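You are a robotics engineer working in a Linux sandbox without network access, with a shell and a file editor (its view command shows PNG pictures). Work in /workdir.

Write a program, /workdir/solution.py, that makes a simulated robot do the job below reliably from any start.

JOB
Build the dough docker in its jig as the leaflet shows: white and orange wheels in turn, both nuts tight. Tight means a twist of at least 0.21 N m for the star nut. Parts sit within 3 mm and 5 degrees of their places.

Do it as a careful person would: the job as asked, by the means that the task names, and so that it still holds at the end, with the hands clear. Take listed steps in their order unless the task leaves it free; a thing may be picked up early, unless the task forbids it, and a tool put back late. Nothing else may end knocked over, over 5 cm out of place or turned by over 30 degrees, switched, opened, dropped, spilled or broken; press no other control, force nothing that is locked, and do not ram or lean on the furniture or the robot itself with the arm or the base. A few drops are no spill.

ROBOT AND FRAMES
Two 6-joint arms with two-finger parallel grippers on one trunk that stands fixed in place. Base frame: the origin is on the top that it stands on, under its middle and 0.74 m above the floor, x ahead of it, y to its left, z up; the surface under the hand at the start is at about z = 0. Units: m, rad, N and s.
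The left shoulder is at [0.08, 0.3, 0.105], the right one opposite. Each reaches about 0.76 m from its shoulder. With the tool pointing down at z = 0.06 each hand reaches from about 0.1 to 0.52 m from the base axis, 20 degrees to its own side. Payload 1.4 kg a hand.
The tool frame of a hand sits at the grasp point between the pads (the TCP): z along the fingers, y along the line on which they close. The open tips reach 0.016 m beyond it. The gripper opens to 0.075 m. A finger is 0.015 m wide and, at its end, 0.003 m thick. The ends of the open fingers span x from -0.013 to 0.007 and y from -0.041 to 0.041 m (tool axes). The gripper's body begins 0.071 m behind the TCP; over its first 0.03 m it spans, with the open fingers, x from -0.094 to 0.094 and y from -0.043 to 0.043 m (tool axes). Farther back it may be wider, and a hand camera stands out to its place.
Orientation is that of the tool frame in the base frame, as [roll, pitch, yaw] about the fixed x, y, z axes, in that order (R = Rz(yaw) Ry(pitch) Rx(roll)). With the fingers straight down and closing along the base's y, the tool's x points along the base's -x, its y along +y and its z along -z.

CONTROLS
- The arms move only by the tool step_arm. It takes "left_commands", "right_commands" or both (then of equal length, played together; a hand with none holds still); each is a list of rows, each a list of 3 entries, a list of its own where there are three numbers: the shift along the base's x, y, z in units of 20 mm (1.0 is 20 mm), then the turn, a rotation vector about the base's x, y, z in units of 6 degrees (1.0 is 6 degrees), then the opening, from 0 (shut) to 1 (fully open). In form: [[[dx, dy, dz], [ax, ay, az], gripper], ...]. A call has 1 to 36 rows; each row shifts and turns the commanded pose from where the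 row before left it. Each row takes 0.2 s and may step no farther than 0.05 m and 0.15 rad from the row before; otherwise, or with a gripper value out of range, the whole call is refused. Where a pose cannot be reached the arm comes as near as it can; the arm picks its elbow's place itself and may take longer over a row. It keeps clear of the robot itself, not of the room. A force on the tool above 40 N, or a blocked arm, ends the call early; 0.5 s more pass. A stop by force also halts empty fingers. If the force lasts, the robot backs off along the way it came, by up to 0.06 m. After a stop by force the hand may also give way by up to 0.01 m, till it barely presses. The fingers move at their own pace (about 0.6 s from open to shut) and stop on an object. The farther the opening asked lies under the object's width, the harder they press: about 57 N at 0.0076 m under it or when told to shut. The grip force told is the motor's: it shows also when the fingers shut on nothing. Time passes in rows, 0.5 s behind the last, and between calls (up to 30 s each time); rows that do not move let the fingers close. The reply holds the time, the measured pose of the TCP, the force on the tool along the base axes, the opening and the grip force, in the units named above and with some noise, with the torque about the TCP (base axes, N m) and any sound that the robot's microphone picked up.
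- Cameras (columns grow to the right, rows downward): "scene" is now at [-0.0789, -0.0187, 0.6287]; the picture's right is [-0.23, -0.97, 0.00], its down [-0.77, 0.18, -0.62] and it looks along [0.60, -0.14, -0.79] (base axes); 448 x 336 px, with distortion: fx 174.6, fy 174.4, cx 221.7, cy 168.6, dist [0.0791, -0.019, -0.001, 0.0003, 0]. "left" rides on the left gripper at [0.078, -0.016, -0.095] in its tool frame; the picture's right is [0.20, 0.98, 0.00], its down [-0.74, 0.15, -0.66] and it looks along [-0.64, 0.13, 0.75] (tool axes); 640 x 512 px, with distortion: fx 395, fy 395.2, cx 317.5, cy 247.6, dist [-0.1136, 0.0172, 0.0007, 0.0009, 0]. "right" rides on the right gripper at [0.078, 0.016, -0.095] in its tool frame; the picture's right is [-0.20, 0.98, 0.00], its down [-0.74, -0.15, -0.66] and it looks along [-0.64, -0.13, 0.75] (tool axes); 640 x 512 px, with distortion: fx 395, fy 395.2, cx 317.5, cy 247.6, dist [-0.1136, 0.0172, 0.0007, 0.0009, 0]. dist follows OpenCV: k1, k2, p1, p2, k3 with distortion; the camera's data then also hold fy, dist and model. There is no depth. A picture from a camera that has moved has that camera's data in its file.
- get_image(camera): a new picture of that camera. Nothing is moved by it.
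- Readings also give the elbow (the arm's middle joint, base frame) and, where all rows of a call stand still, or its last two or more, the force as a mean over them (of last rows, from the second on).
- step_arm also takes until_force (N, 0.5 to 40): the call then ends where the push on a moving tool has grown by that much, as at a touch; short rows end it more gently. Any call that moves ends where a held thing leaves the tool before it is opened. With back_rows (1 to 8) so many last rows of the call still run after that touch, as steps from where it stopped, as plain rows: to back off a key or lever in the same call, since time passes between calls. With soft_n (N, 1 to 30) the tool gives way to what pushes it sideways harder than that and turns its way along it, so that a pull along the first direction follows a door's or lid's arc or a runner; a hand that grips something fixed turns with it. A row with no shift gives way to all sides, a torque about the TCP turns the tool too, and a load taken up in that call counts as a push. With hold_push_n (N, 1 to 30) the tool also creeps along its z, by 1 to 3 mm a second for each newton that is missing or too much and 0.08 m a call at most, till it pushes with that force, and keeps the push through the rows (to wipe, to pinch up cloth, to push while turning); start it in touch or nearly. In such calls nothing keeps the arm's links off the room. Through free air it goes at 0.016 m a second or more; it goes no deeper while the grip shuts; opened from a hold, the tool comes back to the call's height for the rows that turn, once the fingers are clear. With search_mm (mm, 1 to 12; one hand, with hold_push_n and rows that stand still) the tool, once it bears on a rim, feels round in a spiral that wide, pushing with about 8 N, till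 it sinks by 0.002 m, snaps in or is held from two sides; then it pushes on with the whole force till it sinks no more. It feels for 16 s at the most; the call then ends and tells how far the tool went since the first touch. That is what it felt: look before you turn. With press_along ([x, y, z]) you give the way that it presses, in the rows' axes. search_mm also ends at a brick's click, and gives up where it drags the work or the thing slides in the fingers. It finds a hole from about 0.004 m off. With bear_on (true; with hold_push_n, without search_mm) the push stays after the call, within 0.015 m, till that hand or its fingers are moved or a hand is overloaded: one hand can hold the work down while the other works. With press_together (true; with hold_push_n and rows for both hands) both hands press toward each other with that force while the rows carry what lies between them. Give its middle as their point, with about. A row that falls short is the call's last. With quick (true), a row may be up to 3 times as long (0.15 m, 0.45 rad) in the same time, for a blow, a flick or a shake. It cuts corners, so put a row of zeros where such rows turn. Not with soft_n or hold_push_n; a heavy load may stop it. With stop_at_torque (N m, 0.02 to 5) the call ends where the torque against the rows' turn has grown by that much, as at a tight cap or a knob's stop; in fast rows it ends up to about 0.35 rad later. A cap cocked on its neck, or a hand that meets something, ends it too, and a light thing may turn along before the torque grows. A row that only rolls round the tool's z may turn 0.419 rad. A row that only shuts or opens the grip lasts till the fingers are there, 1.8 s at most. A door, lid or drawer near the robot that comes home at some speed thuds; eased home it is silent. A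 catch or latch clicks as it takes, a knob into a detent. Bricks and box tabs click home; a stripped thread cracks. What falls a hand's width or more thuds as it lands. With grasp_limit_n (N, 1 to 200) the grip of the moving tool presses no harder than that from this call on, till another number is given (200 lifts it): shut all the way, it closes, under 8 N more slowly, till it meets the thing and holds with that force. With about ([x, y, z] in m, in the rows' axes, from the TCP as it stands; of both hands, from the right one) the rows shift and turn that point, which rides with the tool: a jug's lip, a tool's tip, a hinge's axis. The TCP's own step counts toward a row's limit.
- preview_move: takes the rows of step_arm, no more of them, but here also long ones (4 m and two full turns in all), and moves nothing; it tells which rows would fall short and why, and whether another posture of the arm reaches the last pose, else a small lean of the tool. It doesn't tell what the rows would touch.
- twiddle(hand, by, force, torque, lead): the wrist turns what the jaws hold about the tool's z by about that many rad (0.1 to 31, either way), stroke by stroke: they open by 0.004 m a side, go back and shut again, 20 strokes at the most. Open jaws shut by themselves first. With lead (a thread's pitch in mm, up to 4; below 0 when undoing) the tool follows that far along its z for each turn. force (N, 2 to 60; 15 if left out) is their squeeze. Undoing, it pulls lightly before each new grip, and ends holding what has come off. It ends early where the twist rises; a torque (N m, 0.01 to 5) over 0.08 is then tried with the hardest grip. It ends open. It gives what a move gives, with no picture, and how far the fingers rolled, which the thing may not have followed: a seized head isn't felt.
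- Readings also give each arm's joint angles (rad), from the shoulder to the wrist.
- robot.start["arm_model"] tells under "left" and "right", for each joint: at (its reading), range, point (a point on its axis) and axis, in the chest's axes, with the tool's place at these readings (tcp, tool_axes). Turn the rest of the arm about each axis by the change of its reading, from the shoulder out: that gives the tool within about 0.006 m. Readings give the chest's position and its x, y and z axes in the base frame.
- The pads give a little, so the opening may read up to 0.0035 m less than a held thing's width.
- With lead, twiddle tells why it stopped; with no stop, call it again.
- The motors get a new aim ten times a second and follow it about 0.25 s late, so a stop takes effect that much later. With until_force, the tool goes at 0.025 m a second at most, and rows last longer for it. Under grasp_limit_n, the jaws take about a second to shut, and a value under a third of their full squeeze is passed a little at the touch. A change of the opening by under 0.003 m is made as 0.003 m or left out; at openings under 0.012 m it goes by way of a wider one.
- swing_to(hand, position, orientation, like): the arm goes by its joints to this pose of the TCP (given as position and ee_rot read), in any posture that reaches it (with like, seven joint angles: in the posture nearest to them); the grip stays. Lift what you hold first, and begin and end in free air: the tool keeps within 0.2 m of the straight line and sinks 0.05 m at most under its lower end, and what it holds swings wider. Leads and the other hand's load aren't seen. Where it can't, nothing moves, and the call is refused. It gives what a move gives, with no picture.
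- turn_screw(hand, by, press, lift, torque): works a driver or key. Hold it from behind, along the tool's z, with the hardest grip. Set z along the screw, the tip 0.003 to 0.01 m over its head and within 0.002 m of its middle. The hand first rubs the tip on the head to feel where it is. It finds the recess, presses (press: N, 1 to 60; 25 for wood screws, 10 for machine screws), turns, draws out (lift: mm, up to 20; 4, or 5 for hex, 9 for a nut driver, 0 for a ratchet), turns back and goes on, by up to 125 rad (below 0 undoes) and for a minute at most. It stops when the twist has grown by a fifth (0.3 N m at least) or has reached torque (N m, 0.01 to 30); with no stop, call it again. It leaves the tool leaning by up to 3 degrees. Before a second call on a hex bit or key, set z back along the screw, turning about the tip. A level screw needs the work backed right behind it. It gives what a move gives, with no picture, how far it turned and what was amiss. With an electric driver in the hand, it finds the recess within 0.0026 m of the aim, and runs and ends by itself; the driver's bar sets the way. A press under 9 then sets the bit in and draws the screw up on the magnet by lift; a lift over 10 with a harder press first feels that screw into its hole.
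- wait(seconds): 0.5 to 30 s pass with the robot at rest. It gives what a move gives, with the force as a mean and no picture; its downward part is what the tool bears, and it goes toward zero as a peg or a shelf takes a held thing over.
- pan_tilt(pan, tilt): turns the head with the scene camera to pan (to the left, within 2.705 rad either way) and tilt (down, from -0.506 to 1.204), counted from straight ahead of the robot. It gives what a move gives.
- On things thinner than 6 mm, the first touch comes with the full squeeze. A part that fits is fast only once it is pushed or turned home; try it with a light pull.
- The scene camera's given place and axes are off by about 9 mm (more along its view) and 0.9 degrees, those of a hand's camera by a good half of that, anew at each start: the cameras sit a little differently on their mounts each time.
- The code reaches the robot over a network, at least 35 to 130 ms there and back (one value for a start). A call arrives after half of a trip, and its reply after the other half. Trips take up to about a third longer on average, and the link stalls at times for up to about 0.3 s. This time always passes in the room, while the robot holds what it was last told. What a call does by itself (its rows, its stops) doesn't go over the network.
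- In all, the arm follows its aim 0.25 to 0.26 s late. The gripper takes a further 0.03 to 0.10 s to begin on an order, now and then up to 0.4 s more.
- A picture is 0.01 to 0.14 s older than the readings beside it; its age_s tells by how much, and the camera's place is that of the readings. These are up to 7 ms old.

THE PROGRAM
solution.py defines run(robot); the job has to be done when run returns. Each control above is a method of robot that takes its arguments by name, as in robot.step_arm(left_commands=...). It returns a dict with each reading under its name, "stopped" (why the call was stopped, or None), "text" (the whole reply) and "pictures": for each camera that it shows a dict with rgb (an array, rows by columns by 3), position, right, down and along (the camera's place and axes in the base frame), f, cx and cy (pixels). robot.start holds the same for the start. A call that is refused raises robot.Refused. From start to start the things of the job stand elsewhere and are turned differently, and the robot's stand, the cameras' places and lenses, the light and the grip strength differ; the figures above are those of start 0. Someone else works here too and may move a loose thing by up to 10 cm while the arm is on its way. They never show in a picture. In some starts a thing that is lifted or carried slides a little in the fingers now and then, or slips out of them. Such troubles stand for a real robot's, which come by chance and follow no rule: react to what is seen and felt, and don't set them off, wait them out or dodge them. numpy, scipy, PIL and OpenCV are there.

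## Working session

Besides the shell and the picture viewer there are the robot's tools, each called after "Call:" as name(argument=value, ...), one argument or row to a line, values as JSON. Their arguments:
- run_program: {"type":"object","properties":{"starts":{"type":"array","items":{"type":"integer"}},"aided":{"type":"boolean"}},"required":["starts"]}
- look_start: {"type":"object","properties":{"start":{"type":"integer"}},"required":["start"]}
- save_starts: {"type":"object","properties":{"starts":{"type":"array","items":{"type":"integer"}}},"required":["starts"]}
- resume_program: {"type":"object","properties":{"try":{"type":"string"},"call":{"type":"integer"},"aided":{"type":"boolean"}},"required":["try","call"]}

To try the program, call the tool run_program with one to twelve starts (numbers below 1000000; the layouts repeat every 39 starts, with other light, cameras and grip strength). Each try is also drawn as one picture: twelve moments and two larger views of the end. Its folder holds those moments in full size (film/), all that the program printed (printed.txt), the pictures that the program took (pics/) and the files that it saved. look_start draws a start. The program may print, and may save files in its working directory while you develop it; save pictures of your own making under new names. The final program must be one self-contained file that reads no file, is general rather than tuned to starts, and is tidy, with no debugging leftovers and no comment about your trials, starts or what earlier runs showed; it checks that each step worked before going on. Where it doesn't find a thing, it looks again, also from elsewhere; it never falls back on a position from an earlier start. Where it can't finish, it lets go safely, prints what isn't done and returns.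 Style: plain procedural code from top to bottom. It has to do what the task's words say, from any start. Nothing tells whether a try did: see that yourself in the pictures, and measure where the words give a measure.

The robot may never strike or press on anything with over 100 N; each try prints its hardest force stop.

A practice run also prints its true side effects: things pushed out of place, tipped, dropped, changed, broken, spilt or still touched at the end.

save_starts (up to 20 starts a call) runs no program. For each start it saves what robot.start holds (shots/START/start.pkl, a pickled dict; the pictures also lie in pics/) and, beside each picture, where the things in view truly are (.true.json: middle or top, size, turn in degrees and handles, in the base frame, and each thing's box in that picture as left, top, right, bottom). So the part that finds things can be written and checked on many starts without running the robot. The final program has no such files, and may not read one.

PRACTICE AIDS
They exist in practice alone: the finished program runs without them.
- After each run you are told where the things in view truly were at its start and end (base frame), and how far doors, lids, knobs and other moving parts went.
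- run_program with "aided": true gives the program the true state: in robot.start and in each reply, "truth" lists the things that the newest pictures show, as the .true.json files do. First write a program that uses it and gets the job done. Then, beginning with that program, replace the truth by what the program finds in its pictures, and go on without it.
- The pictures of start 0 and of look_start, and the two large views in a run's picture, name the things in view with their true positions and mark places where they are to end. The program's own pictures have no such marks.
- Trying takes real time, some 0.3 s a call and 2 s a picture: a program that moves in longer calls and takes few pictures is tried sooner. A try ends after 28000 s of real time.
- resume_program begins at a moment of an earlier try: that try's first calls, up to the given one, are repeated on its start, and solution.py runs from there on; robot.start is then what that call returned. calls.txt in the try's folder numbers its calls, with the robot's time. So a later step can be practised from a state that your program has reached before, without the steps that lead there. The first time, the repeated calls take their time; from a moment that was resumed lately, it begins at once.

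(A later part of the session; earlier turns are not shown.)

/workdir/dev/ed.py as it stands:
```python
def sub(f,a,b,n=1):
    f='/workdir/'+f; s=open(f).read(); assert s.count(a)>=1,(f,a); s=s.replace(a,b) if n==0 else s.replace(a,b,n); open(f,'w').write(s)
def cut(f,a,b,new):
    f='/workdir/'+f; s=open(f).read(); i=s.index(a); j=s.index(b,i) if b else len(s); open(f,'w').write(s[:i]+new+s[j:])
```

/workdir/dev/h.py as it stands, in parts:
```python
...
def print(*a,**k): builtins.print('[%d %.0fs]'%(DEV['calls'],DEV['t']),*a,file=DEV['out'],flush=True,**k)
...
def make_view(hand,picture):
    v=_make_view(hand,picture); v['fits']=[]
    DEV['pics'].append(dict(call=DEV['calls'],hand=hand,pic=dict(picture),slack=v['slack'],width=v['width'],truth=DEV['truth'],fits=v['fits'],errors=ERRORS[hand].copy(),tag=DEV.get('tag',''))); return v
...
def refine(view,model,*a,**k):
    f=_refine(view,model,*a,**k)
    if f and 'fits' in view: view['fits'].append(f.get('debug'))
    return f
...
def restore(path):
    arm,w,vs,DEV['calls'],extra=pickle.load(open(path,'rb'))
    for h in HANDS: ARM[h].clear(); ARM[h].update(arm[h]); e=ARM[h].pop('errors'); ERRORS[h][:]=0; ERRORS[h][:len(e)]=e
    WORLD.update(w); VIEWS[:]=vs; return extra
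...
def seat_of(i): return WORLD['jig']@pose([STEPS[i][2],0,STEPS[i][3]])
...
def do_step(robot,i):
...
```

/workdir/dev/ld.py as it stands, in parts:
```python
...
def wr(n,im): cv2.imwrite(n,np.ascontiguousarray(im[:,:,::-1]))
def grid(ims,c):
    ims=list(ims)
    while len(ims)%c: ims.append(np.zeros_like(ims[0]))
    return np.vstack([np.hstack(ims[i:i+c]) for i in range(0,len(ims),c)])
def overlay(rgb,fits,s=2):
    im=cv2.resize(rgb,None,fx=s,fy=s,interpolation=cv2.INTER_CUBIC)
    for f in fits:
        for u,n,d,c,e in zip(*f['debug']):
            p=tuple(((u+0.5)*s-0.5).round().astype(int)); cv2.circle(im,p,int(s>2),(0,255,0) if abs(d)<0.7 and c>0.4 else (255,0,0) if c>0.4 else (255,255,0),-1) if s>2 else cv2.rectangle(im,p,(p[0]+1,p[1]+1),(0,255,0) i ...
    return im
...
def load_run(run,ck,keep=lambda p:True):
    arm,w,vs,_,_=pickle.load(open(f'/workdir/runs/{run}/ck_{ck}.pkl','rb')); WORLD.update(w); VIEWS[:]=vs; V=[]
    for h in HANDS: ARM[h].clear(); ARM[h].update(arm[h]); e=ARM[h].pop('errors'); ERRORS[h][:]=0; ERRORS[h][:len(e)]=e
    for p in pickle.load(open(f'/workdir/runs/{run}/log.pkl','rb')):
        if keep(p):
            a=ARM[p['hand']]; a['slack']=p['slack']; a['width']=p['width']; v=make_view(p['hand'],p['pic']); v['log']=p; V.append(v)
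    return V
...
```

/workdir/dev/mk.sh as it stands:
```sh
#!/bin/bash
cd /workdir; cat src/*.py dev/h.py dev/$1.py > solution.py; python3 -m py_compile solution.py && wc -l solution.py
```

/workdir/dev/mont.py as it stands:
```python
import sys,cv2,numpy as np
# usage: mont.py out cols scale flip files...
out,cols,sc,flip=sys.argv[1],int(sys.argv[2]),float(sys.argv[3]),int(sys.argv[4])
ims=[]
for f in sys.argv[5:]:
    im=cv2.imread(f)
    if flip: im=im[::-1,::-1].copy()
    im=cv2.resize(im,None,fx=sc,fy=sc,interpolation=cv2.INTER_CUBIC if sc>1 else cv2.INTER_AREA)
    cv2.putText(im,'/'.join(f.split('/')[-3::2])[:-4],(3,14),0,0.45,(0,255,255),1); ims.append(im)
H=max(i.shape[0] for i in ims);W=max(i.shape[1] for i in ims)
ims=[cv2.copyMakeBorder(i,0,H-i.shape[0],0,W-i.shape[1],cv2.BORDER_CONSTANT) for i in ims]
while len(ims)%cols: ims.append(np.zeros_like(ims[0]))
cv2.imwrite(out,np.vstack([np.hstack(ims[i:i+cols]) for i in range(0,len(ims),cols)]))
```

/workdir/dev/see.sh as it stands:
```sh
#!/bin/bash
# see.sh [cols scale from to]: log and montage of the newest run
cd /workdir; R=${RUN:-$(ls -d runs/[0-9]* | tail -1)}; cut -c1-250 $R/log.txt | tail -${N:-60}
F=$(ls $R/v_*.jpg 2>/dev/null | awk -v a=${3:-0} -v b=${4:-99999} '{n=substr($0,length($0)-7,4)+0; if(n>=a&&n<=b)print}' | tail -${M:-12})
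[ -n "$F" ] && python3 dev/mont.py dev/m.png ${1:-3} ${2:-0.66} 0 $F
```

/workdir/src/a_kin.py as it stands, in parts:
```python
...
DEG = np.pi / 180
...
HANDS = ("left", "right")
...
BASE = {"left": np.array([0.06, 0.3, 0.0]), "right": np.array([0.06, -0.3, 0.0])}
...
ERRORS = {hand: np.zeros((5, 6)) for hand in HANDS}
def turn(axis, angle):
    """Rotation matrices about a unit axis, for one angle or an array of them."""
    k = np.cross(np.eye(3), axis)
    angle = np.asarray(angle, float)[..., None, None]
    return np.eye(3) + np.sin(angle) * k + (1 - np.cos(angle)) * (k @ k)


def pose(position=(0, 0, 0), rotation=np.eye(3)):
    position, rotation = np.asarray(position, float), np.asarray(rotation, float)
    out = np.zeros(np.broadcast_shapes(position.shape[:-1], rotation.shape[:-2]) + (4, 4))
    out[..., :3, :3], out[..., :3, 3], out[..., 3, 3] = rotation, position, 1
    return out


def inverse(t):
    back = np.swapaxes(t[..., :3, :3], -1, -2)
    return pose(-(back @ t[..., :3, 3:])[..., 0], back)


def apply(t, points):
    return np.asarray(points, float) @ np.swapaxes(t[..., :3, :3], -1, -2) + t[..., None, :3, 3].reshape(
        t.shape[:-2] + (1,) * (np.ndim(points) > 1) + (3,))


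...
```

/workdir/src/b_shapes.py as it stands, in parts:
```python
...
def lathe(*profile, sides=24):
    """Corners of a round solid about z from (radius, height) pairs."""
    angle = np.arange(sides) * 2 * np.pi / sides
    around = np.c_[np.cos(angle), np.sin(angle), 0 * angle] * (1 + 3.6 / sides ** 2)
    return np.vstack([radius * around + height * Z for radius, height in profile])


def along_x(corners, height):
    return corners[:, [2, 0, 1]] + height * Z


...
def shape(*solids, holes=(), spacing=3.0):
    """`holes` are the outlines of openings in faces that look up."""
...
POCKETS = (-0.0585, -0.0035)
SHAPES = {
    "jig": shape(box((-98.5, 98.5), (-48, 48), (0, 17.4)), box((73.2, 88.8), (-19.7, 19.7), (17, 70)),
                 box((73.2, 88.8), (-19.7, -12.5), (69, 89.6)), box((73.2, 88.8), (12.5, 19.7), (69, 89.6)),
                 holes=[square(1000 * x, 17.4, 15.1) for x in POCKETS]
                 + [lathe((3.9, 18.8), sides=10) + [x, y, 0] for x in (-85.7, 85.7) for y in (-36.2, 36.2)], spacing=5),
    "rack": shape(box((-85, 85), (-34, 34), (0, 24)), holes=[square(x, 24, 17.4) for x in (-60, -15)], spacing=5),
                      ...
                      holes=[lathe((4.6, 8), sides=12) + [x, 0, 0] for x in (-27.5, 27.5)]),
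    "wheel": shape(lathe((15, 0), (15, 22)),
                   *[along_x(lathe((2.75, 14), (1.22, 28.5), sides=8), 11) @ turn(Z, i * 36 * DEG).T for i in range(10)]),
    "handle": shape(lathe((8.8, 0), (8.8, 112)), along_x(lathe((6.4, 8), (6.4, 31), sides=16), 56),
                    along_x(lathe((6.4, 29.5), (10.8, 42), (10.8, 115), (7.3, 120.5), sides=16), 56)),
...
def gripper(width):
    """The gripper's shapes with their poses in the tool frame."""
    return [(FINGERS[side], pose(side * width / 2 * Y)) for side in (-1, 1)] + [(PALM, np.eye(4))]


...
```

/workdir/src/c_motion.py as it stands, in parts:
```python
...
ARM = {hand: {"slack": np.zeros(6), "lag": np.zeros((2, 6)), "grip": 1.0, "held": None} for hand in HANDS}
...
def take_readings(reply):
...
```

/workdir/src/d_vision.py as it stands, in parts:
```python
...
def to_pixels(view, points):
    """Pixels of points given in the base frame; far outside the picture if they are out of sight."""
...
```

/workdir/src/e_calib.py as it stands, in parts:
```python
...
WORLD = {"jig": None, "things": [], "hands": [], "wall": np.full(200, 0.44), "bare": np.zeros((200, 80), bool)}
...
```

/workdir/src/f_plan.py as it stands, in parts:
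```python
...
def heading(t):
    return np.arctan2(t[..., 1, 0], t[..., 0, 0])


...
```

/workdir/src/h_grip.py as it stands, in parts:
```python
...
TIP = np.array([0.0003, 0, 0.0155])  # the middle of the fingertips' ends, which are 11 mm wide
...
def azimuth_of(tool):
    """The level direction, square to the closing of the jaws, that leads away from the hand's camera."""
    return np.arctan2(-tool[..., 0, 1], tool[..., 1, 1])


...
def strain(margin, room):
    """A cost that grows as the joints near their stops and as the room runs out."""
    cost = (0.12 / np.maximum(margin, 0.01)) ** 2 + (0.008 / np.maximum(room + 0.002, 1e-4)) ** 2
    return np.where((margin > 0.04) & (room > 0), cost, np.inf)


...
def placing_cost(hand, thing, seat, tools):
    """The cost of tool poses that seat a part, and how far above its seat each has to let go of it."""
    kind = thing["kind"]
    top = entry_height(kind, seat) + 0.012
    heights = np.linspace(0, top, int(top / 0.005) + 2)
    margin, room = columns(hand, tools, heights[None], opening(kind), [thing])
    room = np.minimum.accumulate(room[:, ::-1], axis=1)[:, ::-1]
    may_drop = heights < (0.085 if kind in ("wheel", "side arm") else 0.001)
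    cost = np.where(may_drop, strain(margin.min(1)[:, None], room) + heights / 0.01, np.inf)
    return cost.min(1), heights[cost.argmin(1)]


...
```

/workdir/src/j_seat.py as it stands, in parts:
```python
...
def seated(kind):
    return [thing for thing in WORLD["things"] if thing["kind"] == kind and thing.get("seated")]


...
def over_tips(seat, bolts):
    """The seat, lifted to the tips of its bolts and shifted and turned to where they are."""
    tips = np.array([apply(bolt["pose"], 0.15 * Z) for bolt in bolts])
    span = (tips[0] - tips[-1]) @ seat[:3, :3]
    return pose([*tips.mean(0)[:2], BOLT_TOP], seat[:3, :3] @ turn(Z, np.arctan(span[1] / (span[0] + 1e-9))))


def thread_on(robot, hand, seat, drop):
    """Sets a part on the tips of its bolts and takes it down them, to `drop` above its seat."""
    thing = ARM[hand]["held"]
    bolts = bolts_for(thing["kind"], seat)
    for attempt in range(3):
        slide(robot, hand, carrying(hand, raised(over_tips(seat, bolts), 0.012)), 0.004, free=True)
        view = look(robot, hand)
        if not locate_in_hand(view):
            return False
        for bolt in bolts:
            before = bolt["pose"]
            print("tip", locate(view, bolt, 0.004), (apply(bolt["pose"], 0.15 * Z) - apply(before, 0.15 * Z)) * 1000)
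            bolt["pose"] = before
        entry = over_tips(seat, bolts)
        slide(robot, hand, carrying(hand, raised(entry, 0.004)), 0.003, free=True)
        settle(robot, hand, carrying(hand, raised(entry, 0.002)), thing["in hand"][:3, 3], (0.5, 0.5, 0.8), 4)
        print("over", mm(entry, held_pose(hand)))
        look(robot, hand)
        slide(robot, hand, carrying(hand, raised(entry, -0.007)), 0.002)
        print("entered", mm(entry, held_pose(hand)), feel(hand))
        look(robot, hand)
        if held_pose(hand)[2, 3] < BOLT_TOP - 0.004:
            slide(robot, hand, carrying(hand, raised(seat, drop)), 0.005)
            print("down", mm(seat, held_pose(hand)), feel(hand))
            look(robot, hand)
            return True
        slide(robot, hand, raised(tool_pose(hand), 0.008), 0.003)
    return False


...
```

View /workdir/dev/m.png

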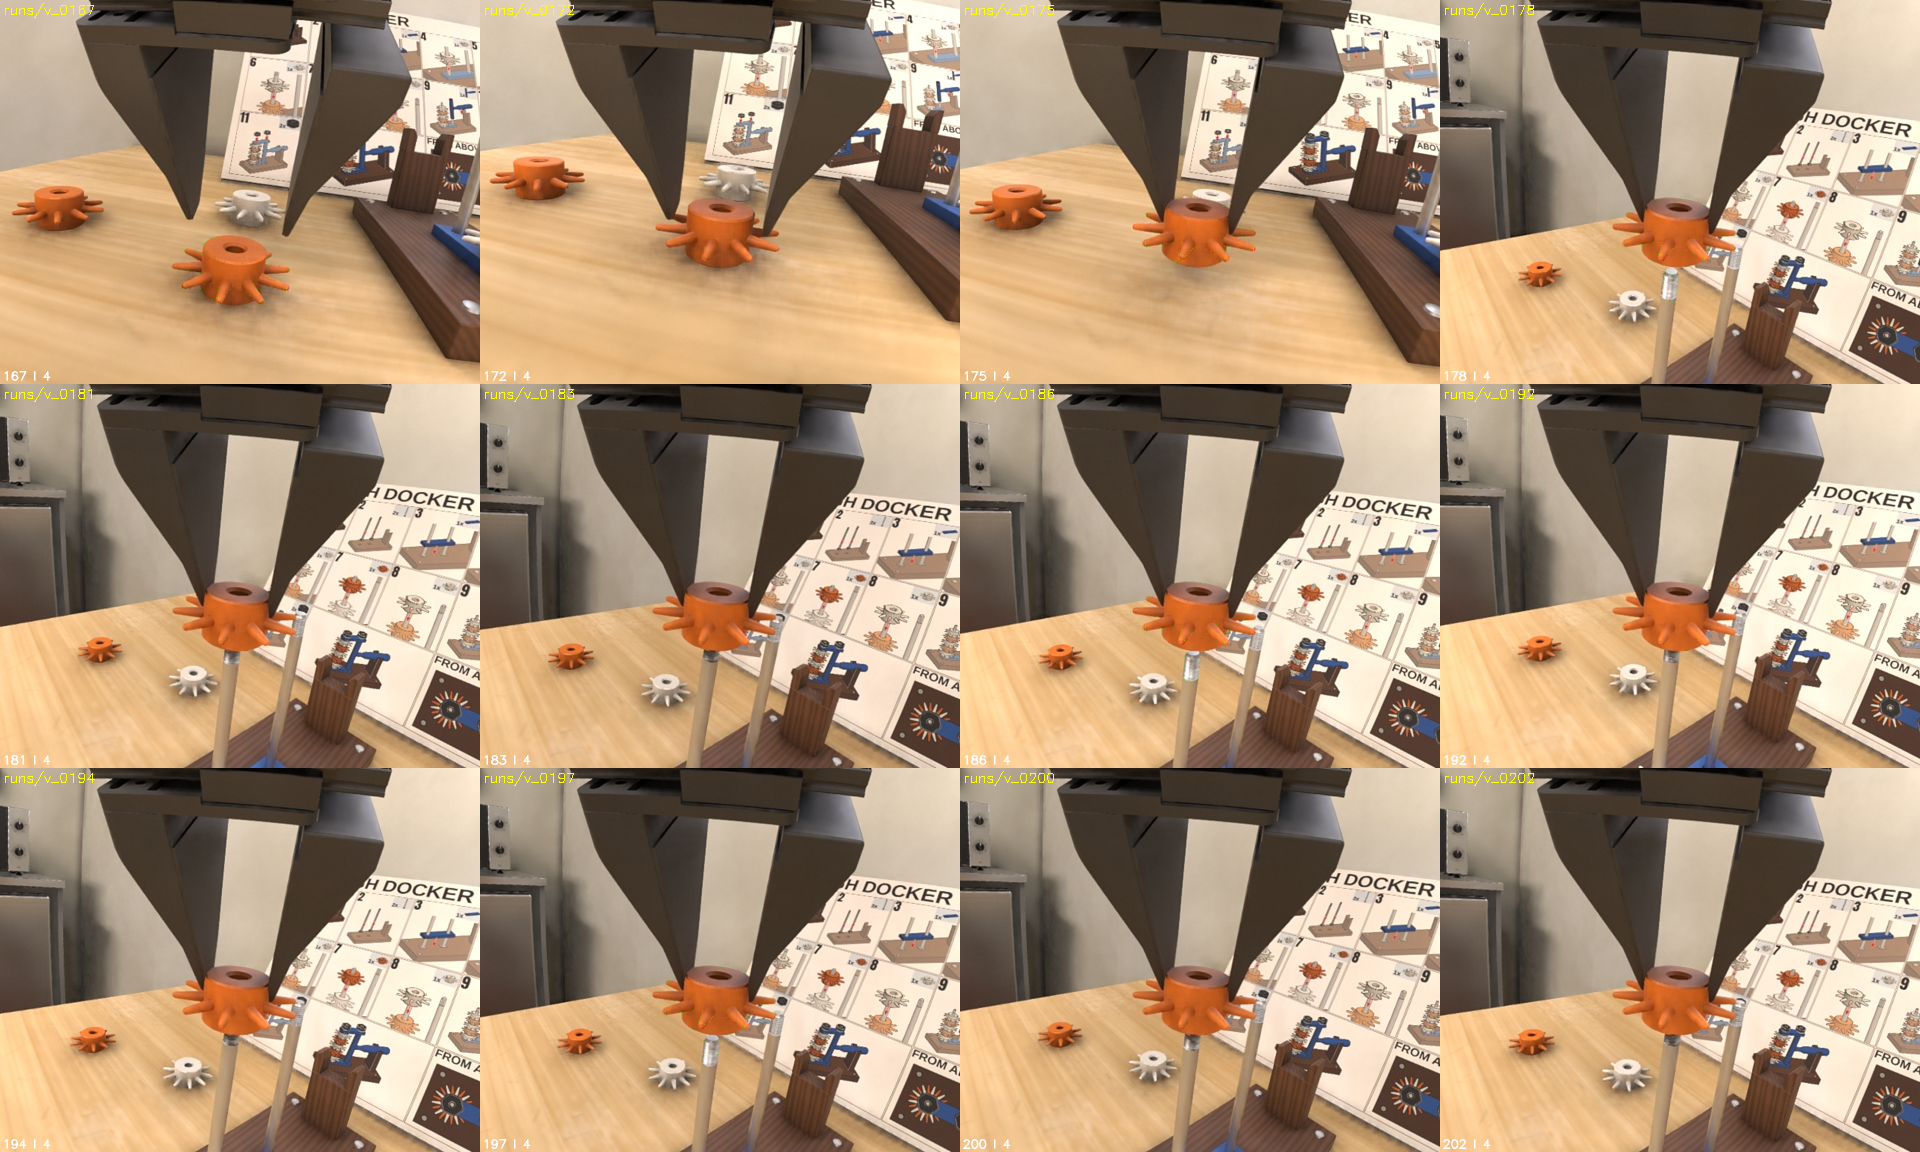

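```bash
cd /workdir && cat dev/ld.py; cat > dev/t31.py <<'E'
import sys,pickle,glob
exec(''.join(open(f).read() for f in sorted(glob.glob('src/*.py'))))
np.set_printoptions(precision=2,suppress=True,linewidth=200)
for run,ck in (('016_start33','ck_164'),('017_start33','ck_203')):
    arm,w,vs,_,_=pickle.load(open('runs/%s/%s.pkl'%(run,ck),'rb'))
    for h in HANDS: ARM[h].update(arm[h]); ERRORS[h][:]=arm[h]['errors']
    WORLD.update(w)
    print('jig',WORLD['jig'][:2,3],heading(WORLD['jig'])/DEG, apply(WORLD['jig'],[[POCKETS[0],0,0],[POCKETS[1],0,0]])*1000, ERRORS['left'][0]/DEG,ERRORS['left'][1]/DEG,ERRORS['left'][3]*1000)
    for p in pickle.load(open('runs/%s/log.pkl'%run,'rb')):
        ARM['left']['slack']=p['slack']; ARM['left']['width']=p['width']
        v=make_view('left',p['pic']); tip=apply(v['tool'],TIP)
        T=[t for t in p['truth'] if np.linalg.norm(np.array(t['centre'])-tip)<0.045]
        print(p['call'],'tip',tip*1000,'az %.0f tilt %.0f'%(azimuth_of(v['tool'])/DEG,np.arcsin(np.linalg.norm(v['tool'][:2,2]))/DEG),[(t['name'][:8],(np.array(t['centre'])-tip)*1000) for t in T])
E
python3 dev/t31.py
```

```text
import sys,pickle,time,glob
for f in sorted(glob.glob('/workdir/src/*.py')): exec(compile(open(f).read(),f,'exec'))
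np.set_printoptions(precision=2,suppress=True,linewidth=200)
def views(run):
    V=[]
    for h in HANDS: ARM[h].pop('table',None); ERRORS[h][:]=0
    for l in pickle.load(open(f'/workdir/runs/{run}/log.pkl','rb')):
        a=ARM[l['hand']]; a['slack']=l['slack']; a['width']=l['width']; v=make_view(l['hand'],l['pic']); v['log']=l; V.append(v)
    return V
def wr(n,im): cv2.imwrite(n,np.ascontiguousarray(im[:,:,::-1]))
def grid(ims,c):
    ims=list(ims)
    while len(ims)%c: ims.append(np.zeros_like(ims[0]))
    return np.vstack([np.hstack(ims[i:i+c]) for i in range(0,len(ims),c)])
def overlay(rgb,fits,s=2):
    im=cv2.resize(rgb,None,fx=s,fy=s,interpolation=cv2.INTER_CUBIC)
    for f in fits:
        for u,n,d,c,e in zip(*f['debug']):
            p=tuple(((u+0.5)*s-0.5).round().astype(int)); cv2.circle(im,p,int(s>2),(0,255,0) if abs(d)<0.7 and c>0.4 else (255,0,0) if c>0.4 else (255,255,0),-1) if s>2 else cv2.rectangle(im,p,(p[0]+1,p[1]+1),(0,255,0) if abs(d)<0.7 and c>0.4 else (255,0,0) if c>0.4 else (255,255,0),-1)
    return im
PAL=np.array([(200,200,120),(255,255,255),(255,120,0),(0,60,255),(0,0,0),(120,50,50),(180,130,40)],np.uint8)
def plot(series,W=320,H=260,title='',xl=None,yl=None):
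    """series: list of (x,y,rgb)"""
    im=np.full((H,W,3),255,np.uint8); xs=np.concatenate([np.atleast_1d(s[0]) for s in series]); ys=np.concatenate([np.atleast_1d(s[1]) for s in series])
    xl=xl or (np.nanmin(xs),np.nanmax(xs)+1e-9); yl=yl or (np.nanmin(ys),np.nanmax(ys)+1e-9)
    P=lambda x,y:(int(35+(x-xl[0])/(xl[1]-xl[0])*(W-45)),int(H-20-(y-yl[0])/(yl[1]-yl[0])*(H-35)))
    for k,l in enumerate((xl,yl)):
        st=10**np.floor(np.log10((l[1]-l[0])/3)); st*=min((1,2,5,10),key=lambda m:abs((l[1]-l[0])/st/m-5))
        for t in np.arange(np.ceil(l[0]/st),l[1]/st+1e-9)*st:
            a,b=(P(t,yl[0]),P(t,yl[1])) if k==0 else (P(xl[0],t),P(xl[1],t)); cv2.line(im,a,b,(215,215,215)); cv2.putText(im,'%g'%round(t,6),(a[0]-8,H-5) if k==0 else (1,a[1]+4),0,0.36,(0,0,0))
    for x,y,c in series:
        for a,b in zip(np.atleast_1d(x),np.atleast_1d(y)):
            if np.isfinite(a+b): cv2.circle(im,P(a,b),2,c,-1)
    cv2.putText(im,title,(40,11),0,0.42,(0,0,0)); return im
def load_run(run,ck,keep=lambda p:True):
    arm,w,vs,_,_=pickle.load(open(f'/workdir/runs/{run}/ck_{ck}.pkl','rb')); WORLD.update(w); VIEWS[:]=vs; V=[]
    for h in HANDS: ARM[h].clear(); ARM[h].update(arm[h]); e=ARM[h].pop('errors'); ERRORS[h][:]=0; ERRORS[h][:len(e)]=e
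    for p in pickle.load(open(f'/workdir/runs/{run}/log.pkl','rb')):
        if keep(p):
            a=ARM[p['hand']]; a['slack']=p['slack']; a['width']=p['width']; v=make_view(p['hand'],p['pic']); v['log']=p; V.append(v)
    return V
def mm(t,o): return difference(t,o)*np.r_[[1000]*3,[1/DEG]*3]
def show_cal():
    sd=np.sqrt(np.diag(np.linalg.inv(WORLD['normal'])))
    for i,h in enumerate(HANDS):
        e=ERRORS[h]; s=sd[30*i:30*i+30].reshape(5,6); print(h,'off',e[0]/DEG,s[0]/DEG,'flex',e[1]/DEG,'bl',e[2]/DEG,'mount',e[3,:3]*1000,s[3,:3]*1000,e[3,3:]/DEG,'foot',e[4,:3]*1000,e[4,3:5]/DEG)
    print('jig',WORLD['jig'][:2,3]*1000,heading(WORLD['jig'])/DEG,np.array([s['surprise'] for v in VIEWS for s in v['sightings'] if s['anchor']!='table']).round())
jig [0.37 0.43] 0.42640987352946064 [[313.52 431.79   0.  ]
 [368.52 432.2    0.  ]] [-0.04  0.43  0.04 -0.23  1.37 -2.25] [ 0.   -0.03  0.   -0.38 -0.14  0.01] [-1.2  -1.51 -2.47  5.95  1.46 -0.9 ]
65 tip [366.15 435.2  107.81] az -1 tilt 21 [('long bol', array([ -3.15,  -2.2 , -13.81]))]
73 tip [370.18 434.97 106.18] az 0 tilt 21 [('long bol', array([ -3.18,  -1.97, -13.18]))]
80 tip [369.36 437.08 106.01] az 0 tilt 21 [('long bol', array([ -3.36,  -2.08, -12.01]))]
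90 tip [329.07 163.5  171.83] az -13 tilt 16 []
94 tip [328.68 163.79  95.42] az -13 tilt 16 [('long bol', array([ -4.68,   0.21, -12.42]))]
97 tip [326.73 164.24 122.15] az -13 tilt 16 [('long bol', array([ -4.73,  -0.24, -13.15]))]
100 tip [313.7  435.6  106.97] az -0 tilt 20 [('long bol', array([ -2.7 ,  -1.6 , -13.97]))]
108 tip [314.79 434.5  106.89] az 0 tilt 20 [('long bol', array([ -2.79,  -2.5 , -13.89]))]
116 tip [318.98 431.76 173.35] az 0 tilt 16 []
119 tip [288.45 283.87  37.97] az 72 tilt 24 [('side arm', array([  5.55,  21.13, -33.97]))]
124 tip [287.09 283.98   4.06] az 72 tilt 24 [('side arm', array([ 6.91, 21.02, -0.06]))]
127 tip [285.64 283.44  37.26] az 72 tilt 24 [('side arm', array([ 6.36, 19.56, -0.26]))]
130 tip [316.99 432.72 172.89] az 0 tilt 24 [('side arm', array([24.01, -1.72,  0.11]))]
134 tip [320.43 432.12 164.85] az -1 tilt 24 [('side arm', array([22.57, -1.12, -0.85]))]
136 tip [319.69 431.64 156.03] az -1 tilt 24 [('side arm', array([23.31, -1.64, -1.03]))]
138 tip [317.24 431.66  95.36] az 0 tilt 24 [('side arm', array([23.76, -0.66, -0.36])), ('long bol', array([ -3.24,  -1.66, -10.36]))]
141 tip [316.87 430.89 173.08] az 0 tilt 25 []
144 tip [139.75 534.47  38.21] az 30 tilt 34 [('pin whee', array([ -0.75,  -3.47, -27.21]))]
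148 tip [141.03 534.79  17.27] az 30 tilt 34 [('pin whee', array([-2.03, -3.79, -6.27]))]
151 tip [141.95 533.68  36.88] az 29 tilt 34 [('pin whee', array([-2.95, -3.68, -6.88]))]
154 tip [320.46 432.06 188.54] az 0 tilt 34 [('pin whee', array([-4.46, -1.06, -5.54]))]
157 tip [319.58 431.37 177.58] az -0 tilt 34 [('pin whee', array([-4.58, -1.37, -5.58]))]
159 tip [318.87 431.44 168.19] az 0 tilt 33 [('pin whee', array([-3.87, -1.44, -5.19]))]
161 tip [316.85 431.79  85.12] az -0 tilt 33 [('long bol', array([-3.85, -1.79, -0.12])), ('pin whee', array([-3.85, -1.79, -5.12]))]
164 tip [317.67 432.14 172.91] az -0 tilt 34 []
jig [0.37 0.43] 0.42640987352946064 [[313.52 431.79   0.  ]
 [368.52 432.2    0.  ]] [-0.04  0.43  0.04 -0.23  1.37 -2.25] [ 0.   -0.03  0.   -0.38 -0.14  0.01] [-1.2  -1.51 -2.47  5.95  1.46 -0.9 ]
167 tip [303.12 572.61  36.7 ] az -1 tilt 34 [('pin whee', array([ -1.12,  -1.61, -25.7 ]))]
172 tip [304.35 573.77  16.96] az -1 tilt 34 [('pin whee', array([-2.35, -2.77, -5.96]))]
175 tip [305.63 573.16  37.  ] az -1 tilt 34 [('pin whee', array([-2.63, -2.16, -7.  ]))]
178 tip [314.73 431.12 188.95] az 37 tilt 33 [('pin whee', array([-2.73, -3.12, -4.95]))]
181 tip [315.12 432.06 178.19] az 37 tilt 33 [('pin whee', array([-3.12, -4.06, -5.19]))]
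183 tip [320.28 433.5  175.87] az 37 tilt 36 [('pin whee', array([-2.28, -3.5 , -4.87]))]
186 tip [313.73 432.92 187.41] az 37 tilt 34 [('pin whee', array([-1.73, -4.92, -5.41]))]
192 tip [314.94 431.04 176.99] az 37 tilt 33 [('pin whee', array([-2.94, -3.04, -4.99]))]
194 tip [319.93 434.96 176.11] az 37 tilt 35 [('pin whee', array([-1.93, -3.96, -5.11]))]
197 tip [315.25 432.81 187.49] az 37 tilt 34 [('pin whee', array([-2.25, -3.81, -5.49]))]
200 tip [315.3  431.79 178.32] az 37 tilt 33 [('pin whee', array([-3.3 , -3.79, -5.32]))]
202 tip [319.42 434.96 176.01] az 37 tilt 36 [('pin whee', array([-1.42, -3.96, -5.01]))]
```

```bash
cd /workdir && cat > dev/t32.py <<'E'
exec(open('/workdir/dev/ld.py').read())
V=load_run('017_start33',203,lambda p:p['call'] in(167,172,178))+load_run('016_start33',164,lambda p:p['call'] in(144,148,154))
print([(t['name'],t['size']) for t in V[0]['log']['truth']][:6])
G=pose(BASE['left'])@pose(rotation=turn(Z,0.35*DEG))@pose(-BASE['left'])
ims=[]
for v in V:
    tip=apply(v['tool'],TIP); t=min(v['log']['truth'],key=lambda t:np.linalg.norm(np.array(t['centre'])-tip))
    w=G@pose(np.array(t['centre'])-0.011*Z,turn(Z,t['yaw']*DEG)); bl=[(m,v['tool']@p) for m,p in gripper(v['width'])]
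    f=refine(v,SHAPES['wheel'],w,w,np.diag([.005,.005,.005,.02,.02,.05]),bl,5)
    d=apply(inverse(v['camera']),np.array([w[:3,3],f['pose'][:3,3]])); print(v['log']['call'],f['score'],np.linalg.norm(d,axis=1)*1000,(f['pose'][:3,3]-w[:3,3])*1000)
    c=to_pixels(v,apply(w,0.011*Z)[None])[0].astype(int); im=overlay(np.asarray(v['log']['pic']['rgb']),[f],4)
    ims.append(im[4*(c[1]-75):4*(c[1]+70),4*(c[0]-85):4*(c[0]+85)][::-1,::-1])
wr('dev/m.png',grid(ims,3))
E
python3 dev/t32.py
```

```text
[('long bolt', [0.014, 0.014, 0.15]), ('side arm', [0.082, 0.024, 0.008]), ('long bolt', [0.014, 0.014, 0.15]), ('side arm', [0.082, 0.024, 0.008]), ('pin wheel', [0.057, 0.055, 0.022]), ('pin wheel', [0.057, 0.055, 0.022])]
167 0.6333645 [151.95 154.08] [2.7  0.44 0.29]
172 0.33199832 [141.07 142.96] [ 1.9  -0.51 -0.61]
178 0.6713288 [141.1 143.4] [2.18 1.54 0.09]
144 0.5582685 [152.12 153.05] [1.27 1.82 1.51]
148 0.20603503 [140.62 142.56] [ 0.77  1.86 -0.86]
154 0.39140216 [139.79 140.45] [ 1.49 -0.08  1.45]
```

View /workdir/dev/m.png

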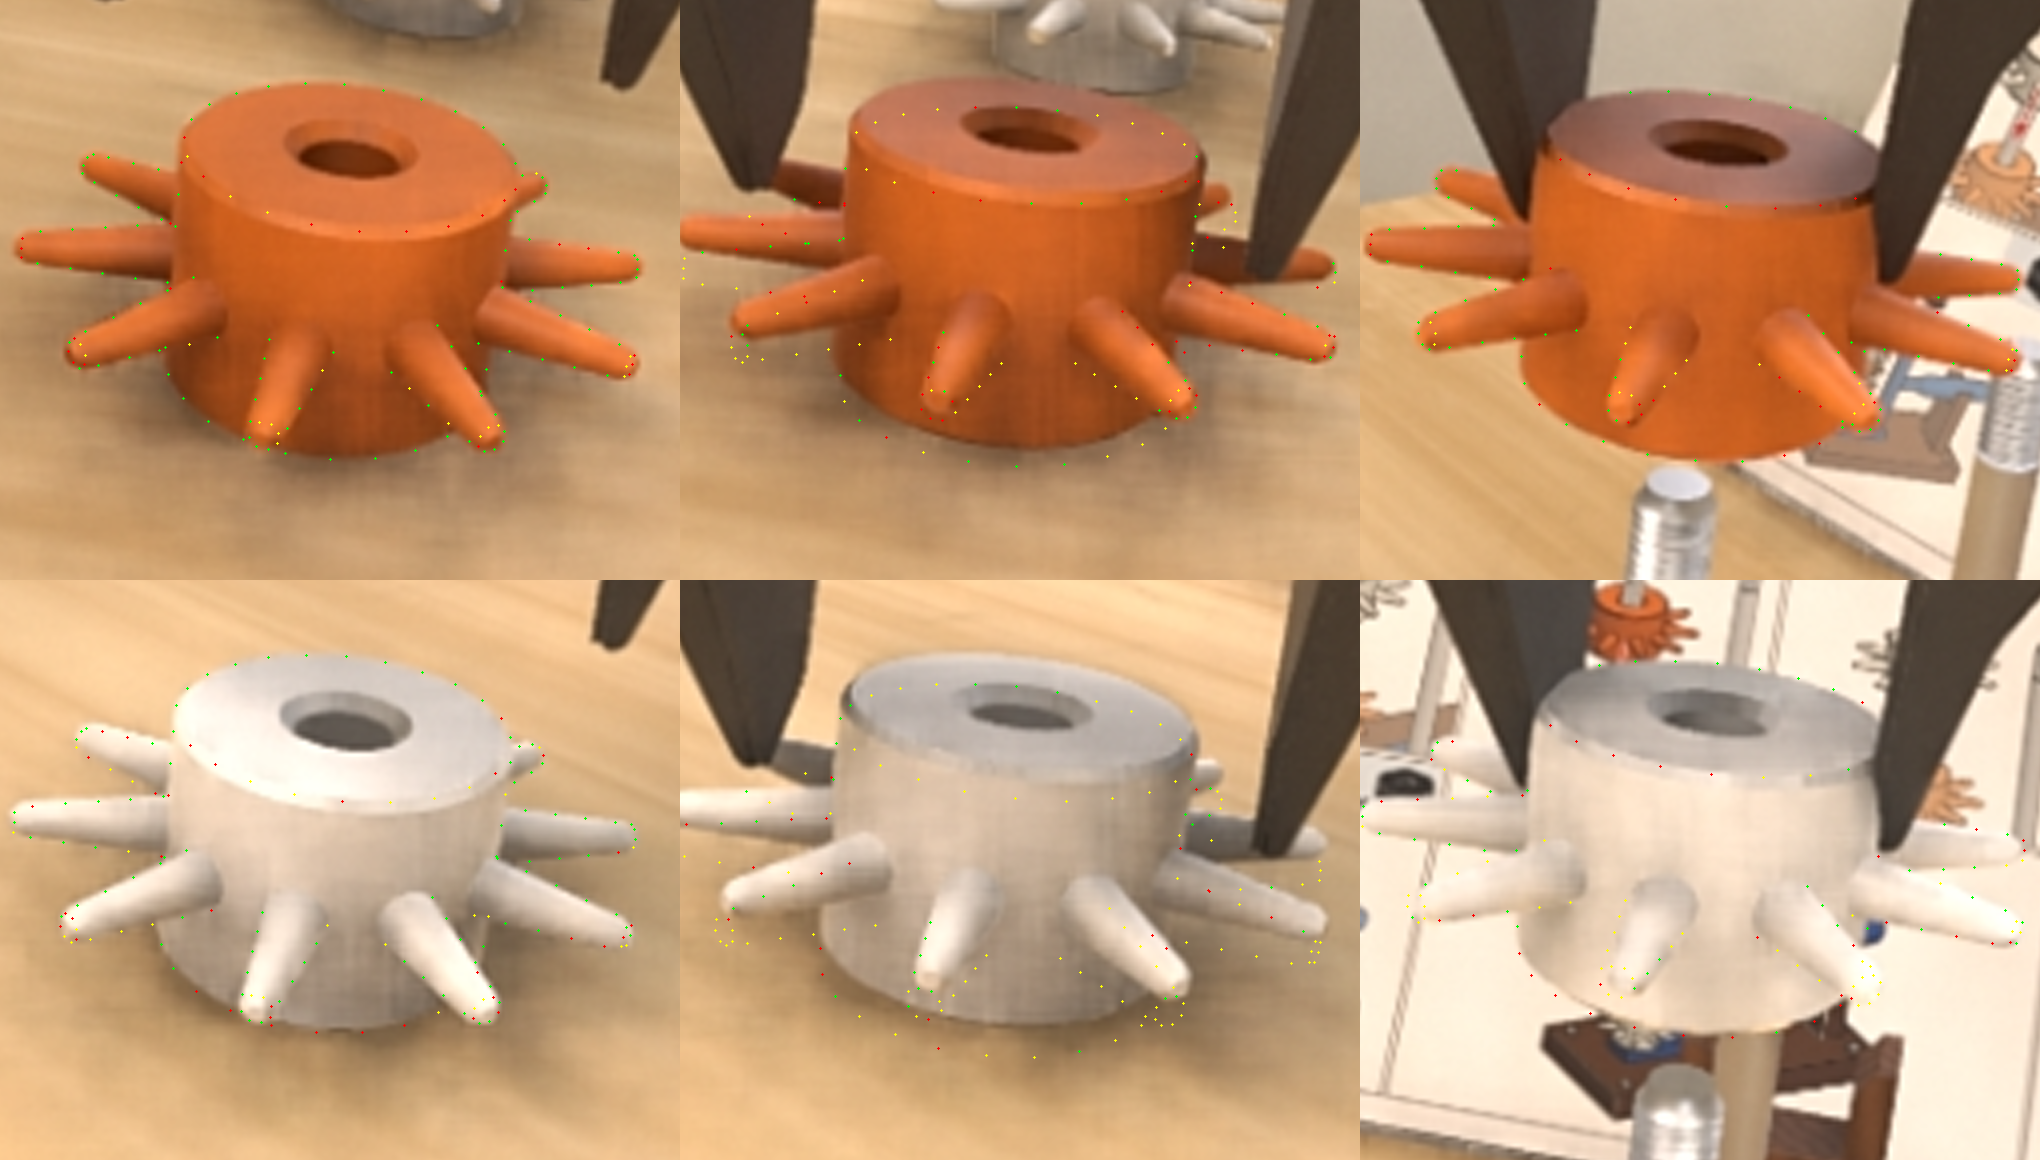

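```bash
cd /workdir && python3 - <<'E'
import sys; sys.path.insert(0,'dev')
from ed import *
cut('src/b_shapes.py','    "wheel": shape(','    "handle": shape(','''    "wheel": shape(lathe((14.2, 0), (15, 0.8), (15, 21.2), (14.2, 22)),
                   *[along_x(lathe((2.75, 14), (1.35, 27.7), (0.6, 28.5), sides=8), 11) @ turn(Z, i * 36 * DEG).T
                     for i in range(10)], holes=[lathe((5.7, 22), sides=12)]),
''')
sub('src/j_seat.py','for attempt in range(3):','for along in (0, 0.0025, -0.0025, 0.005, -0.005):')
sub('src/j_seat.py','''        entry = over_tips(seat, bolts)
''','''        entry = pose(along * turn(Z, azimuth_of(view["tool"])) @ X) @ over_tips(seat, bolts)
''')
sub('src/h_grip.py','strain(margin.min(1)[:, None], room) + heights / 0.01','strain(margin.min(1)[:, None], room) + (heights / 0.04) ** 2')
E
sed -i 's/np.diag(\[.005,.005,.005,.02,.02,.05\]),bl,5)/np.diag([.005,.005,.005,.02,.02,.05]),bl,9)/' dev/t32.py; python3 dev/t32.py
cat > dev/x_s.py <<'E'
def main(robot):
    restore('/workdir/runs/016_start33/ck_164.pkl'); take_readings(robot.start); h='left'
    for b,i in zip(sorted(seated('bolt'),key=lambda b:-b['pose'][0,3]),(0,1)): b['pose']=seat_of(i)
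    for i in range(4,10): do_step(robot,i)
E
dev/mk.sh x_s
```

```text
[('long bolt', [0.014, 0.014, 0.15]), ('side arm', [0.082, 0.024, 0.008]), ('long bolt', [0.014, 0.014, 0.15]), ('side arm', [0.082, 0.024, 0.008]), ('pin wheel', [0.057, 0.055, 0.022]), ('pin wheel', [0.057, 0.055, 0.022])]
167 0.8038162 [151.95 151.33] [0.32 0.15 1.66]
172 0.72888213 [141.07 140.77] [0.69 0.37 2.09]
178 0.8380252 [141.1 141.2] [0.77 0.1  0.99]
144 0.678877 [152.12 151.38] [0.14 0.97 2.41]
148 0.6780272 [140.62 139.89] [-0.24  1.09  2.52]
154 0.5724006 [139.79 139.94] [ 1.05 -0.02  1.75]
1448 solution.py
```

Call:
resume_program(
  try="016_start33",
  call=164,
  aided=true,
)

```text
start 33: the program ran to its end; ended at 590 s after 166 calls; force stops 0; side effects: none; picture: runs/018_start33/film.png
truly, at the start (base frame, m): long bolt middle [0.281, 0.175, 0.083], turned -104.0 degrees; side arm middle [0.294, 0.305, 0.004], turned -108.0 degrees; long bolt middle [0.324, 0.164, 0.083], turned -104.0 degrees; side arm middle [0.466, 0.287, 0.004], turned -98.0 degrees; pin wheel middle [0.202, 0.431, 0.011], turned -28.0 degrees; pin wheel middle [0.302, 0.571, 0.011], turned 35.0 degrees; pin wheel middle [0.139, 0.531, 0.011], turned 137.0 degrees; pin wheel middle [0.337, 0.695, 0.011], turned -36.0 degrees; pin wheel middle [0.402, 0.575, 0.011], turned -83.0 degrees; docker handle middle [0.433, 0.137, 0.078], turned -104.0 degrees; star nut middle [0.186, 0.211, 0.008], turned 149.0 degrees; star nut middle [0.23, 0.343, 0.008], turned 101.0 degrees; bolt rack middle [0.339, 0.16, 0.035], turned -104.0 degrees; thumb nut middle [0.38, -0.12, 0.007], turned -90.0 degrees; ring burr middle [0.318, -0.46, 0.012], turned -90.0 degrees; grain mill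 leaflet middle [0.634, -0.25, 0.133], turned -90.0 degrees
truly, at the end (base frame, m): long bolt middle [0.37, 0.43, 0.085], turned -90.0 degrees; side arm middle [0.342, 0.43, 0.022], turned 180.0 degrees; long bolt middle [0.315, 0.43, 0.085], turned -89.0 degrees; side arm middle [0.342, 0.43, 0.141], turned 180.0 degrees; pin wheel middle [0.315, 0.43, 0.125], turned -72.0 degrees; pin wheel middle [0.315, 0.43, 0.059], turned 34.0 degrees; pin wheel middle [0.315, 0.43, 0.037], turned 110.0 degrees; pin wheel middle [0.315, 0.43, 0.103], turned -108.0 degrees; pin wheel middle [0.315, 0.43, 0.081], turned -37.0 degrees; docker handle middle [0.427, 0.43, 0.082], turned -90.0 degrees; star nut middle [0.186, 0.211, 0.008], turned 149.0 degrees; star nut middle [0.23, 0.343, 0.008], turned 101.0 degrees; ring burr middle [0.318, -0.46, 0.012], turned -90.0 degrees; spindle middle [0.415, -0.522, 0.081], turned -90.0 degrees; dough docker leaflet middle [0.625, 0.419, 0.133], turned -88.0 degrees; bolt rack middle [0.34, 0.163, 0.035], turned -102.0 degrees
calls 330 sim 590 real 312 cpu 12
```

```bash
cd /workdir && N=100 M=18 dev/see.sh 5 0.4 270 | grep -v checkpoint
```

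```text
[164 0s] STEP 4 wheel cost 1.4 left az 36 tilt 28 [ 2.14  1.56 16.08]
[167 343s] located wheel [-0.72  1.73  1.23  0.2   0.04  0.12] [299.17 574.22   1.23]
[171 350s] at grip [-1.18 -0.15  0.01 -0.06 -0.08  0.07]
[173 351s] width 27.5 [-1.13 -0.73  0.07 -0.01 -0.08  0.06]
[175 353s] in hand (np.float32(0.85), 130, array([ 0.23,  0.54,  0.68, -0.07, -0.07, -0.29]))
[175 353s] drop 0.03472000000000001
[178 359s] in hand (np.float32(0.81), 131, array([ 0.1 ,  0.12, -0.04,  0.06, -0.12,  0.06]))
[178 359s] tip True [2.82 1.11 0.17]
[180 362s] over [ 0.11  0.29  1.66 -0.29  0.33  0.46]
[182 364s] entered [-0.14  0.32 -8.22 -0.06  0.24  0.06] [ 2.    0.5   2.   -0.06  0.06  0.02]
[184 368s] down [-0.06  0.45 33.88 -0.02  0.04 -0.01] [0.   0.2  1.7  0.   0.08 0.01]
[188 372s] truth [(array([202., 431.,  11.]), -28.0, 0), (array([314., 430.,  59.]), 34.0, 0), (array([315., 430.,  37.]), 110.0, 0), (array([337., 695.,  11.]), -36.0, 0), (array([402., 575.,  11.]), -83.0, 0)]
[188 372s] STEP 5 wheel cost 0.7 left az -36 tilt 28 [ 2.14 -1.56 16.08]
[191 379s] located wheel [-0.3   0.4   2.16  0.09 -0.2  -0.06] [400.67 577.61   2.16]
[197 389s] at grip [ 2.56 -1.67  1.32  0.12  0.09  0.13]
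[199 390s] width 27.5 [ 2.15 -1.59  1.43  0.08 -0.02 -0.16]
[201 392s] in hand (np.float32(0.68), 127, array([-1.45,  1.39, -0.04, -0.29, -0.18, -0.38]))
[201 392s] drop 0.014571428571428579
[204 399s] in hand (np.float32(0.67), 127, array([ 0.19, -0.07, -0.14,  0.06, -0.1 ,  0.18]))
[204 399s] tip True [2.87 2.23 0.23]
[209 408s] over [-0.97  1.39  1.2   0.19  0.06  0.17]
[211 410s] entered [-1.39  0.   -7.02  0.    0.28 -0.16] [ 2.8  -0.8   2.    0.01  0.04  0.03]
[213 414s] down [ 0.83  0.87 15.19  0.15 -0.2   0.06] [-0.2  -1.3   0.6  -0.07  0.04  0.01]
[217 418s] truth [(array([202., 431.,  11.]), -28.0, 0), (array([315., 430.,  59.]), 35.0, 0), (array([315., 430.,  37.]), 110.0, 0), (array([337., 695.,  11.]), -36.0, 0), (array([314., 431.,  81.]), -36.0, 0)]
[217 418s] STEP 6 wheel cost 0.6 left az 72 tilt 22 [ 0.86  2.65 15.56]
[220 424s] located wheel [-1.46 -1.54  1.86  0.3   0.26 -0.09] [333.46 698.45   1.86]
[225 432s] at grip [ 0.28 -0.16  0.18 -0.01  0.01  0.11]
[227 434s] width 27.7 [ 0.4  -0.13 -0.08  0.04 -0.01  0.18]
[229 435s] in hand (np.float32(0.85), 131, array([-0.81, -1.29,  1.12,  0.18, -0.12,  1.89]))
[229 435s] drop 0.0047058823529411795
[232 442s] in hand (np.float32(0.81), 129, array([ 0.06,  0.01,  0.06,  0.17, -0.28, -0.19]))
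[232 442s] tip True [3.87 0.25 0.21]
[234 446s] over [ 0.12 -0.23  1.73 -0.15 -0.08  0.02]
[236 448s] entered [-1.25  3.79  0.6   2.1   0.44  0.08] [ 1.5   2.1   5.4  -0.06 -0.01  0.01]
[240 451s] in hand (np.float32(0.78), 130, array([-0.02, -0.01, -0.12, -0.15,  0.17,  0.04]))
[240 451s] tip True [-4.17 -0.75 -0.25]
[245 459s] over [ 0.42 -0.95  0.96 -0.02  0.17 -0.33]
[247 461s] entered [ 0.11 -0.66 -7.46  0.22  0.09 -0.09] [ 3.    0.9   1.8  -0.02  0.07 -0.01]
[249 465s] down [-0.09  0.82  4.63  0.39  0.13 -0.18] [ 2.4   0.5   1.3  -0.04  0.07  0.06]
[253 469s] truth [(array([202., 431.,  11.]), -28.0, 0), (array([315., 430.,  59.]), 34.0, 0), (array([315., 430.,  37.]), 110.0, 0), (array([315., 430., 103.]), -108.0, 0), (array([315., 430.,  81.]), -37.0, 0)]
[253 469s] STEP 7 wheel cost 0.5 left az 72 tilt 22 [ 0.86  2.65 15.56]
[256 475s] located wheel [-0.91  1.29  1.59  0.32 -0.05 -0.23] [200.11 433.71   1.59]
[259 480s] at grip [-0.67 -0.58 -0.43  0.15  0.04  0.04]
[261 481s] width 27.5 [-0.64 -0.73 -0.19  0.27 -0.    0.05]
[263 482s] in hand (np.float32(0.63), 132, array([-0.26,  0.64, -0.14,  0.24,  0.05,  0.08]))
[263 482s] drop 0.00483333333333334
[266 488s] in hand (np.float32(0.7), 131, array([-0.  , -0.23,  0.16, -0.  ,  0.05, -0.06]))
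[266 488s] tip True [1.62 1.85 0.04]
[270 496s] over [ 0.28 -0.27  1.62 -0.21 -0.01  0.24]
[272 498s] entered [-0.07 -0.04 -7.01 -0.12  0.16 -0.32] [2.2  1.   1.1  0.01 0.02 0.05]
[274 501s] down [-0.4   0.03  4.2  -0.03  0.09 -0.05] [ 2.1   2.1   1.   -0.02 -0.01 -0.01]
[278 504s] truth [(array([315., 430., 125.]), -72.0, 0), (array([315., 430.,  59.]), 34.0, 0), (array([315., 430.,  37.]), 110.0, 0), (array([315., 430., 103.]), -108.0, 0), (array([315., 430.,  81.]), -37.0, 0)]
[278 504s] STEP 8 handle cost 1.2 left az 15 tilt 30 [ 2.51  0.67 82.75]
[281 513s] located handle [-0.21  1.32  0.2   0.19  1.21 -0.3 ] [379.45 153.57  24.2 ]
[284 519s] at grip [-0.43 -1.05 -0.33 -0.02  0.16 -0.06]
[286 520s] width 16.6 [-0.33 -1.45 -0.44  0.06  0.12  0.16]
[288 522s] in hand (np.float32(0.88), 139, array([-0.23,  0.82,  0.47,  0.35, -0.2 , -0.59]))
[288 522s] drop 0.0
[291 529s] in hand (np.float32(0.82), 139, array([ 0.24, -0.15, -0.07, -0.13, -0.05, -0.05]))
[291 529s] tip True [ 2.18 -0.23  0.03]
[296 537s] over [-2.89 -1.55 -0.47 -0.08  0.23  0.18]
[298 539s] entered [-2.24 -1.29 -9.59 -0.2   0.38  0.05] [ 2.6   1.5   2.3  -0.05  0.1  -0.01]
[300 545s] down [ 0.57  0.08  0.36 -0.03 -0.26 -0.19] [-0.2   0.6   2.9  -0.04  0.06  0.04]
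[304 549s] truth [(array([425., 430.,  82.]), -90.0, 0)]
[304 549s] STEP 9 side arm cost 0.5 left az -0 tilt 24 [2.74 0.   3.24]
[307 557s] located side arm [ 0.24  0.74  0.63  0.06 -0.29 -0.16] [465.6  290.44   0.63]
[310 562s] at grip [ 0.35  1.   -0.17  0.04  0.06 -0.05]
[312 563s] width 22.9 [ 0.62  0.54 -0.31  0.1   0.06 -0.05]
[314 565s] in hand (np.float32(0.78), 81, array([-0.13,  0.34,  0.11,  0.21, -0.28,  0.02]))
[314 565s] drop 0.009714285714285734
[317 574s] in hand (np.float32(0.77), 81, array([-0.41, -0.22,  0.19, -0.23,  0.16, -0.2 ]))
[317 574s] tip False [0. 0. 0.]
[317 574s] tip True [3.07 0.77 0.23]
[322 584s] over [-0.28  0.11  1.48  0.22 -0.42  0.09]
[324 586s] entered [-0.56 -1.14 -7.7  -0.03  0.04 -0.17] [-0.3   0.8   1.6  -0.04  0.08 -0.02]
[326 587s] down [-0.25  0.48  9.19  0.02 -0.02  0.11] [ 2.    0.6   2.9  -0.03  0.09 -0.01]
[330 590s] truth [(array([342., 430.,  22.]), 180.0, 0), (array([342., 430., 141.]), 180.0, 2)]
```

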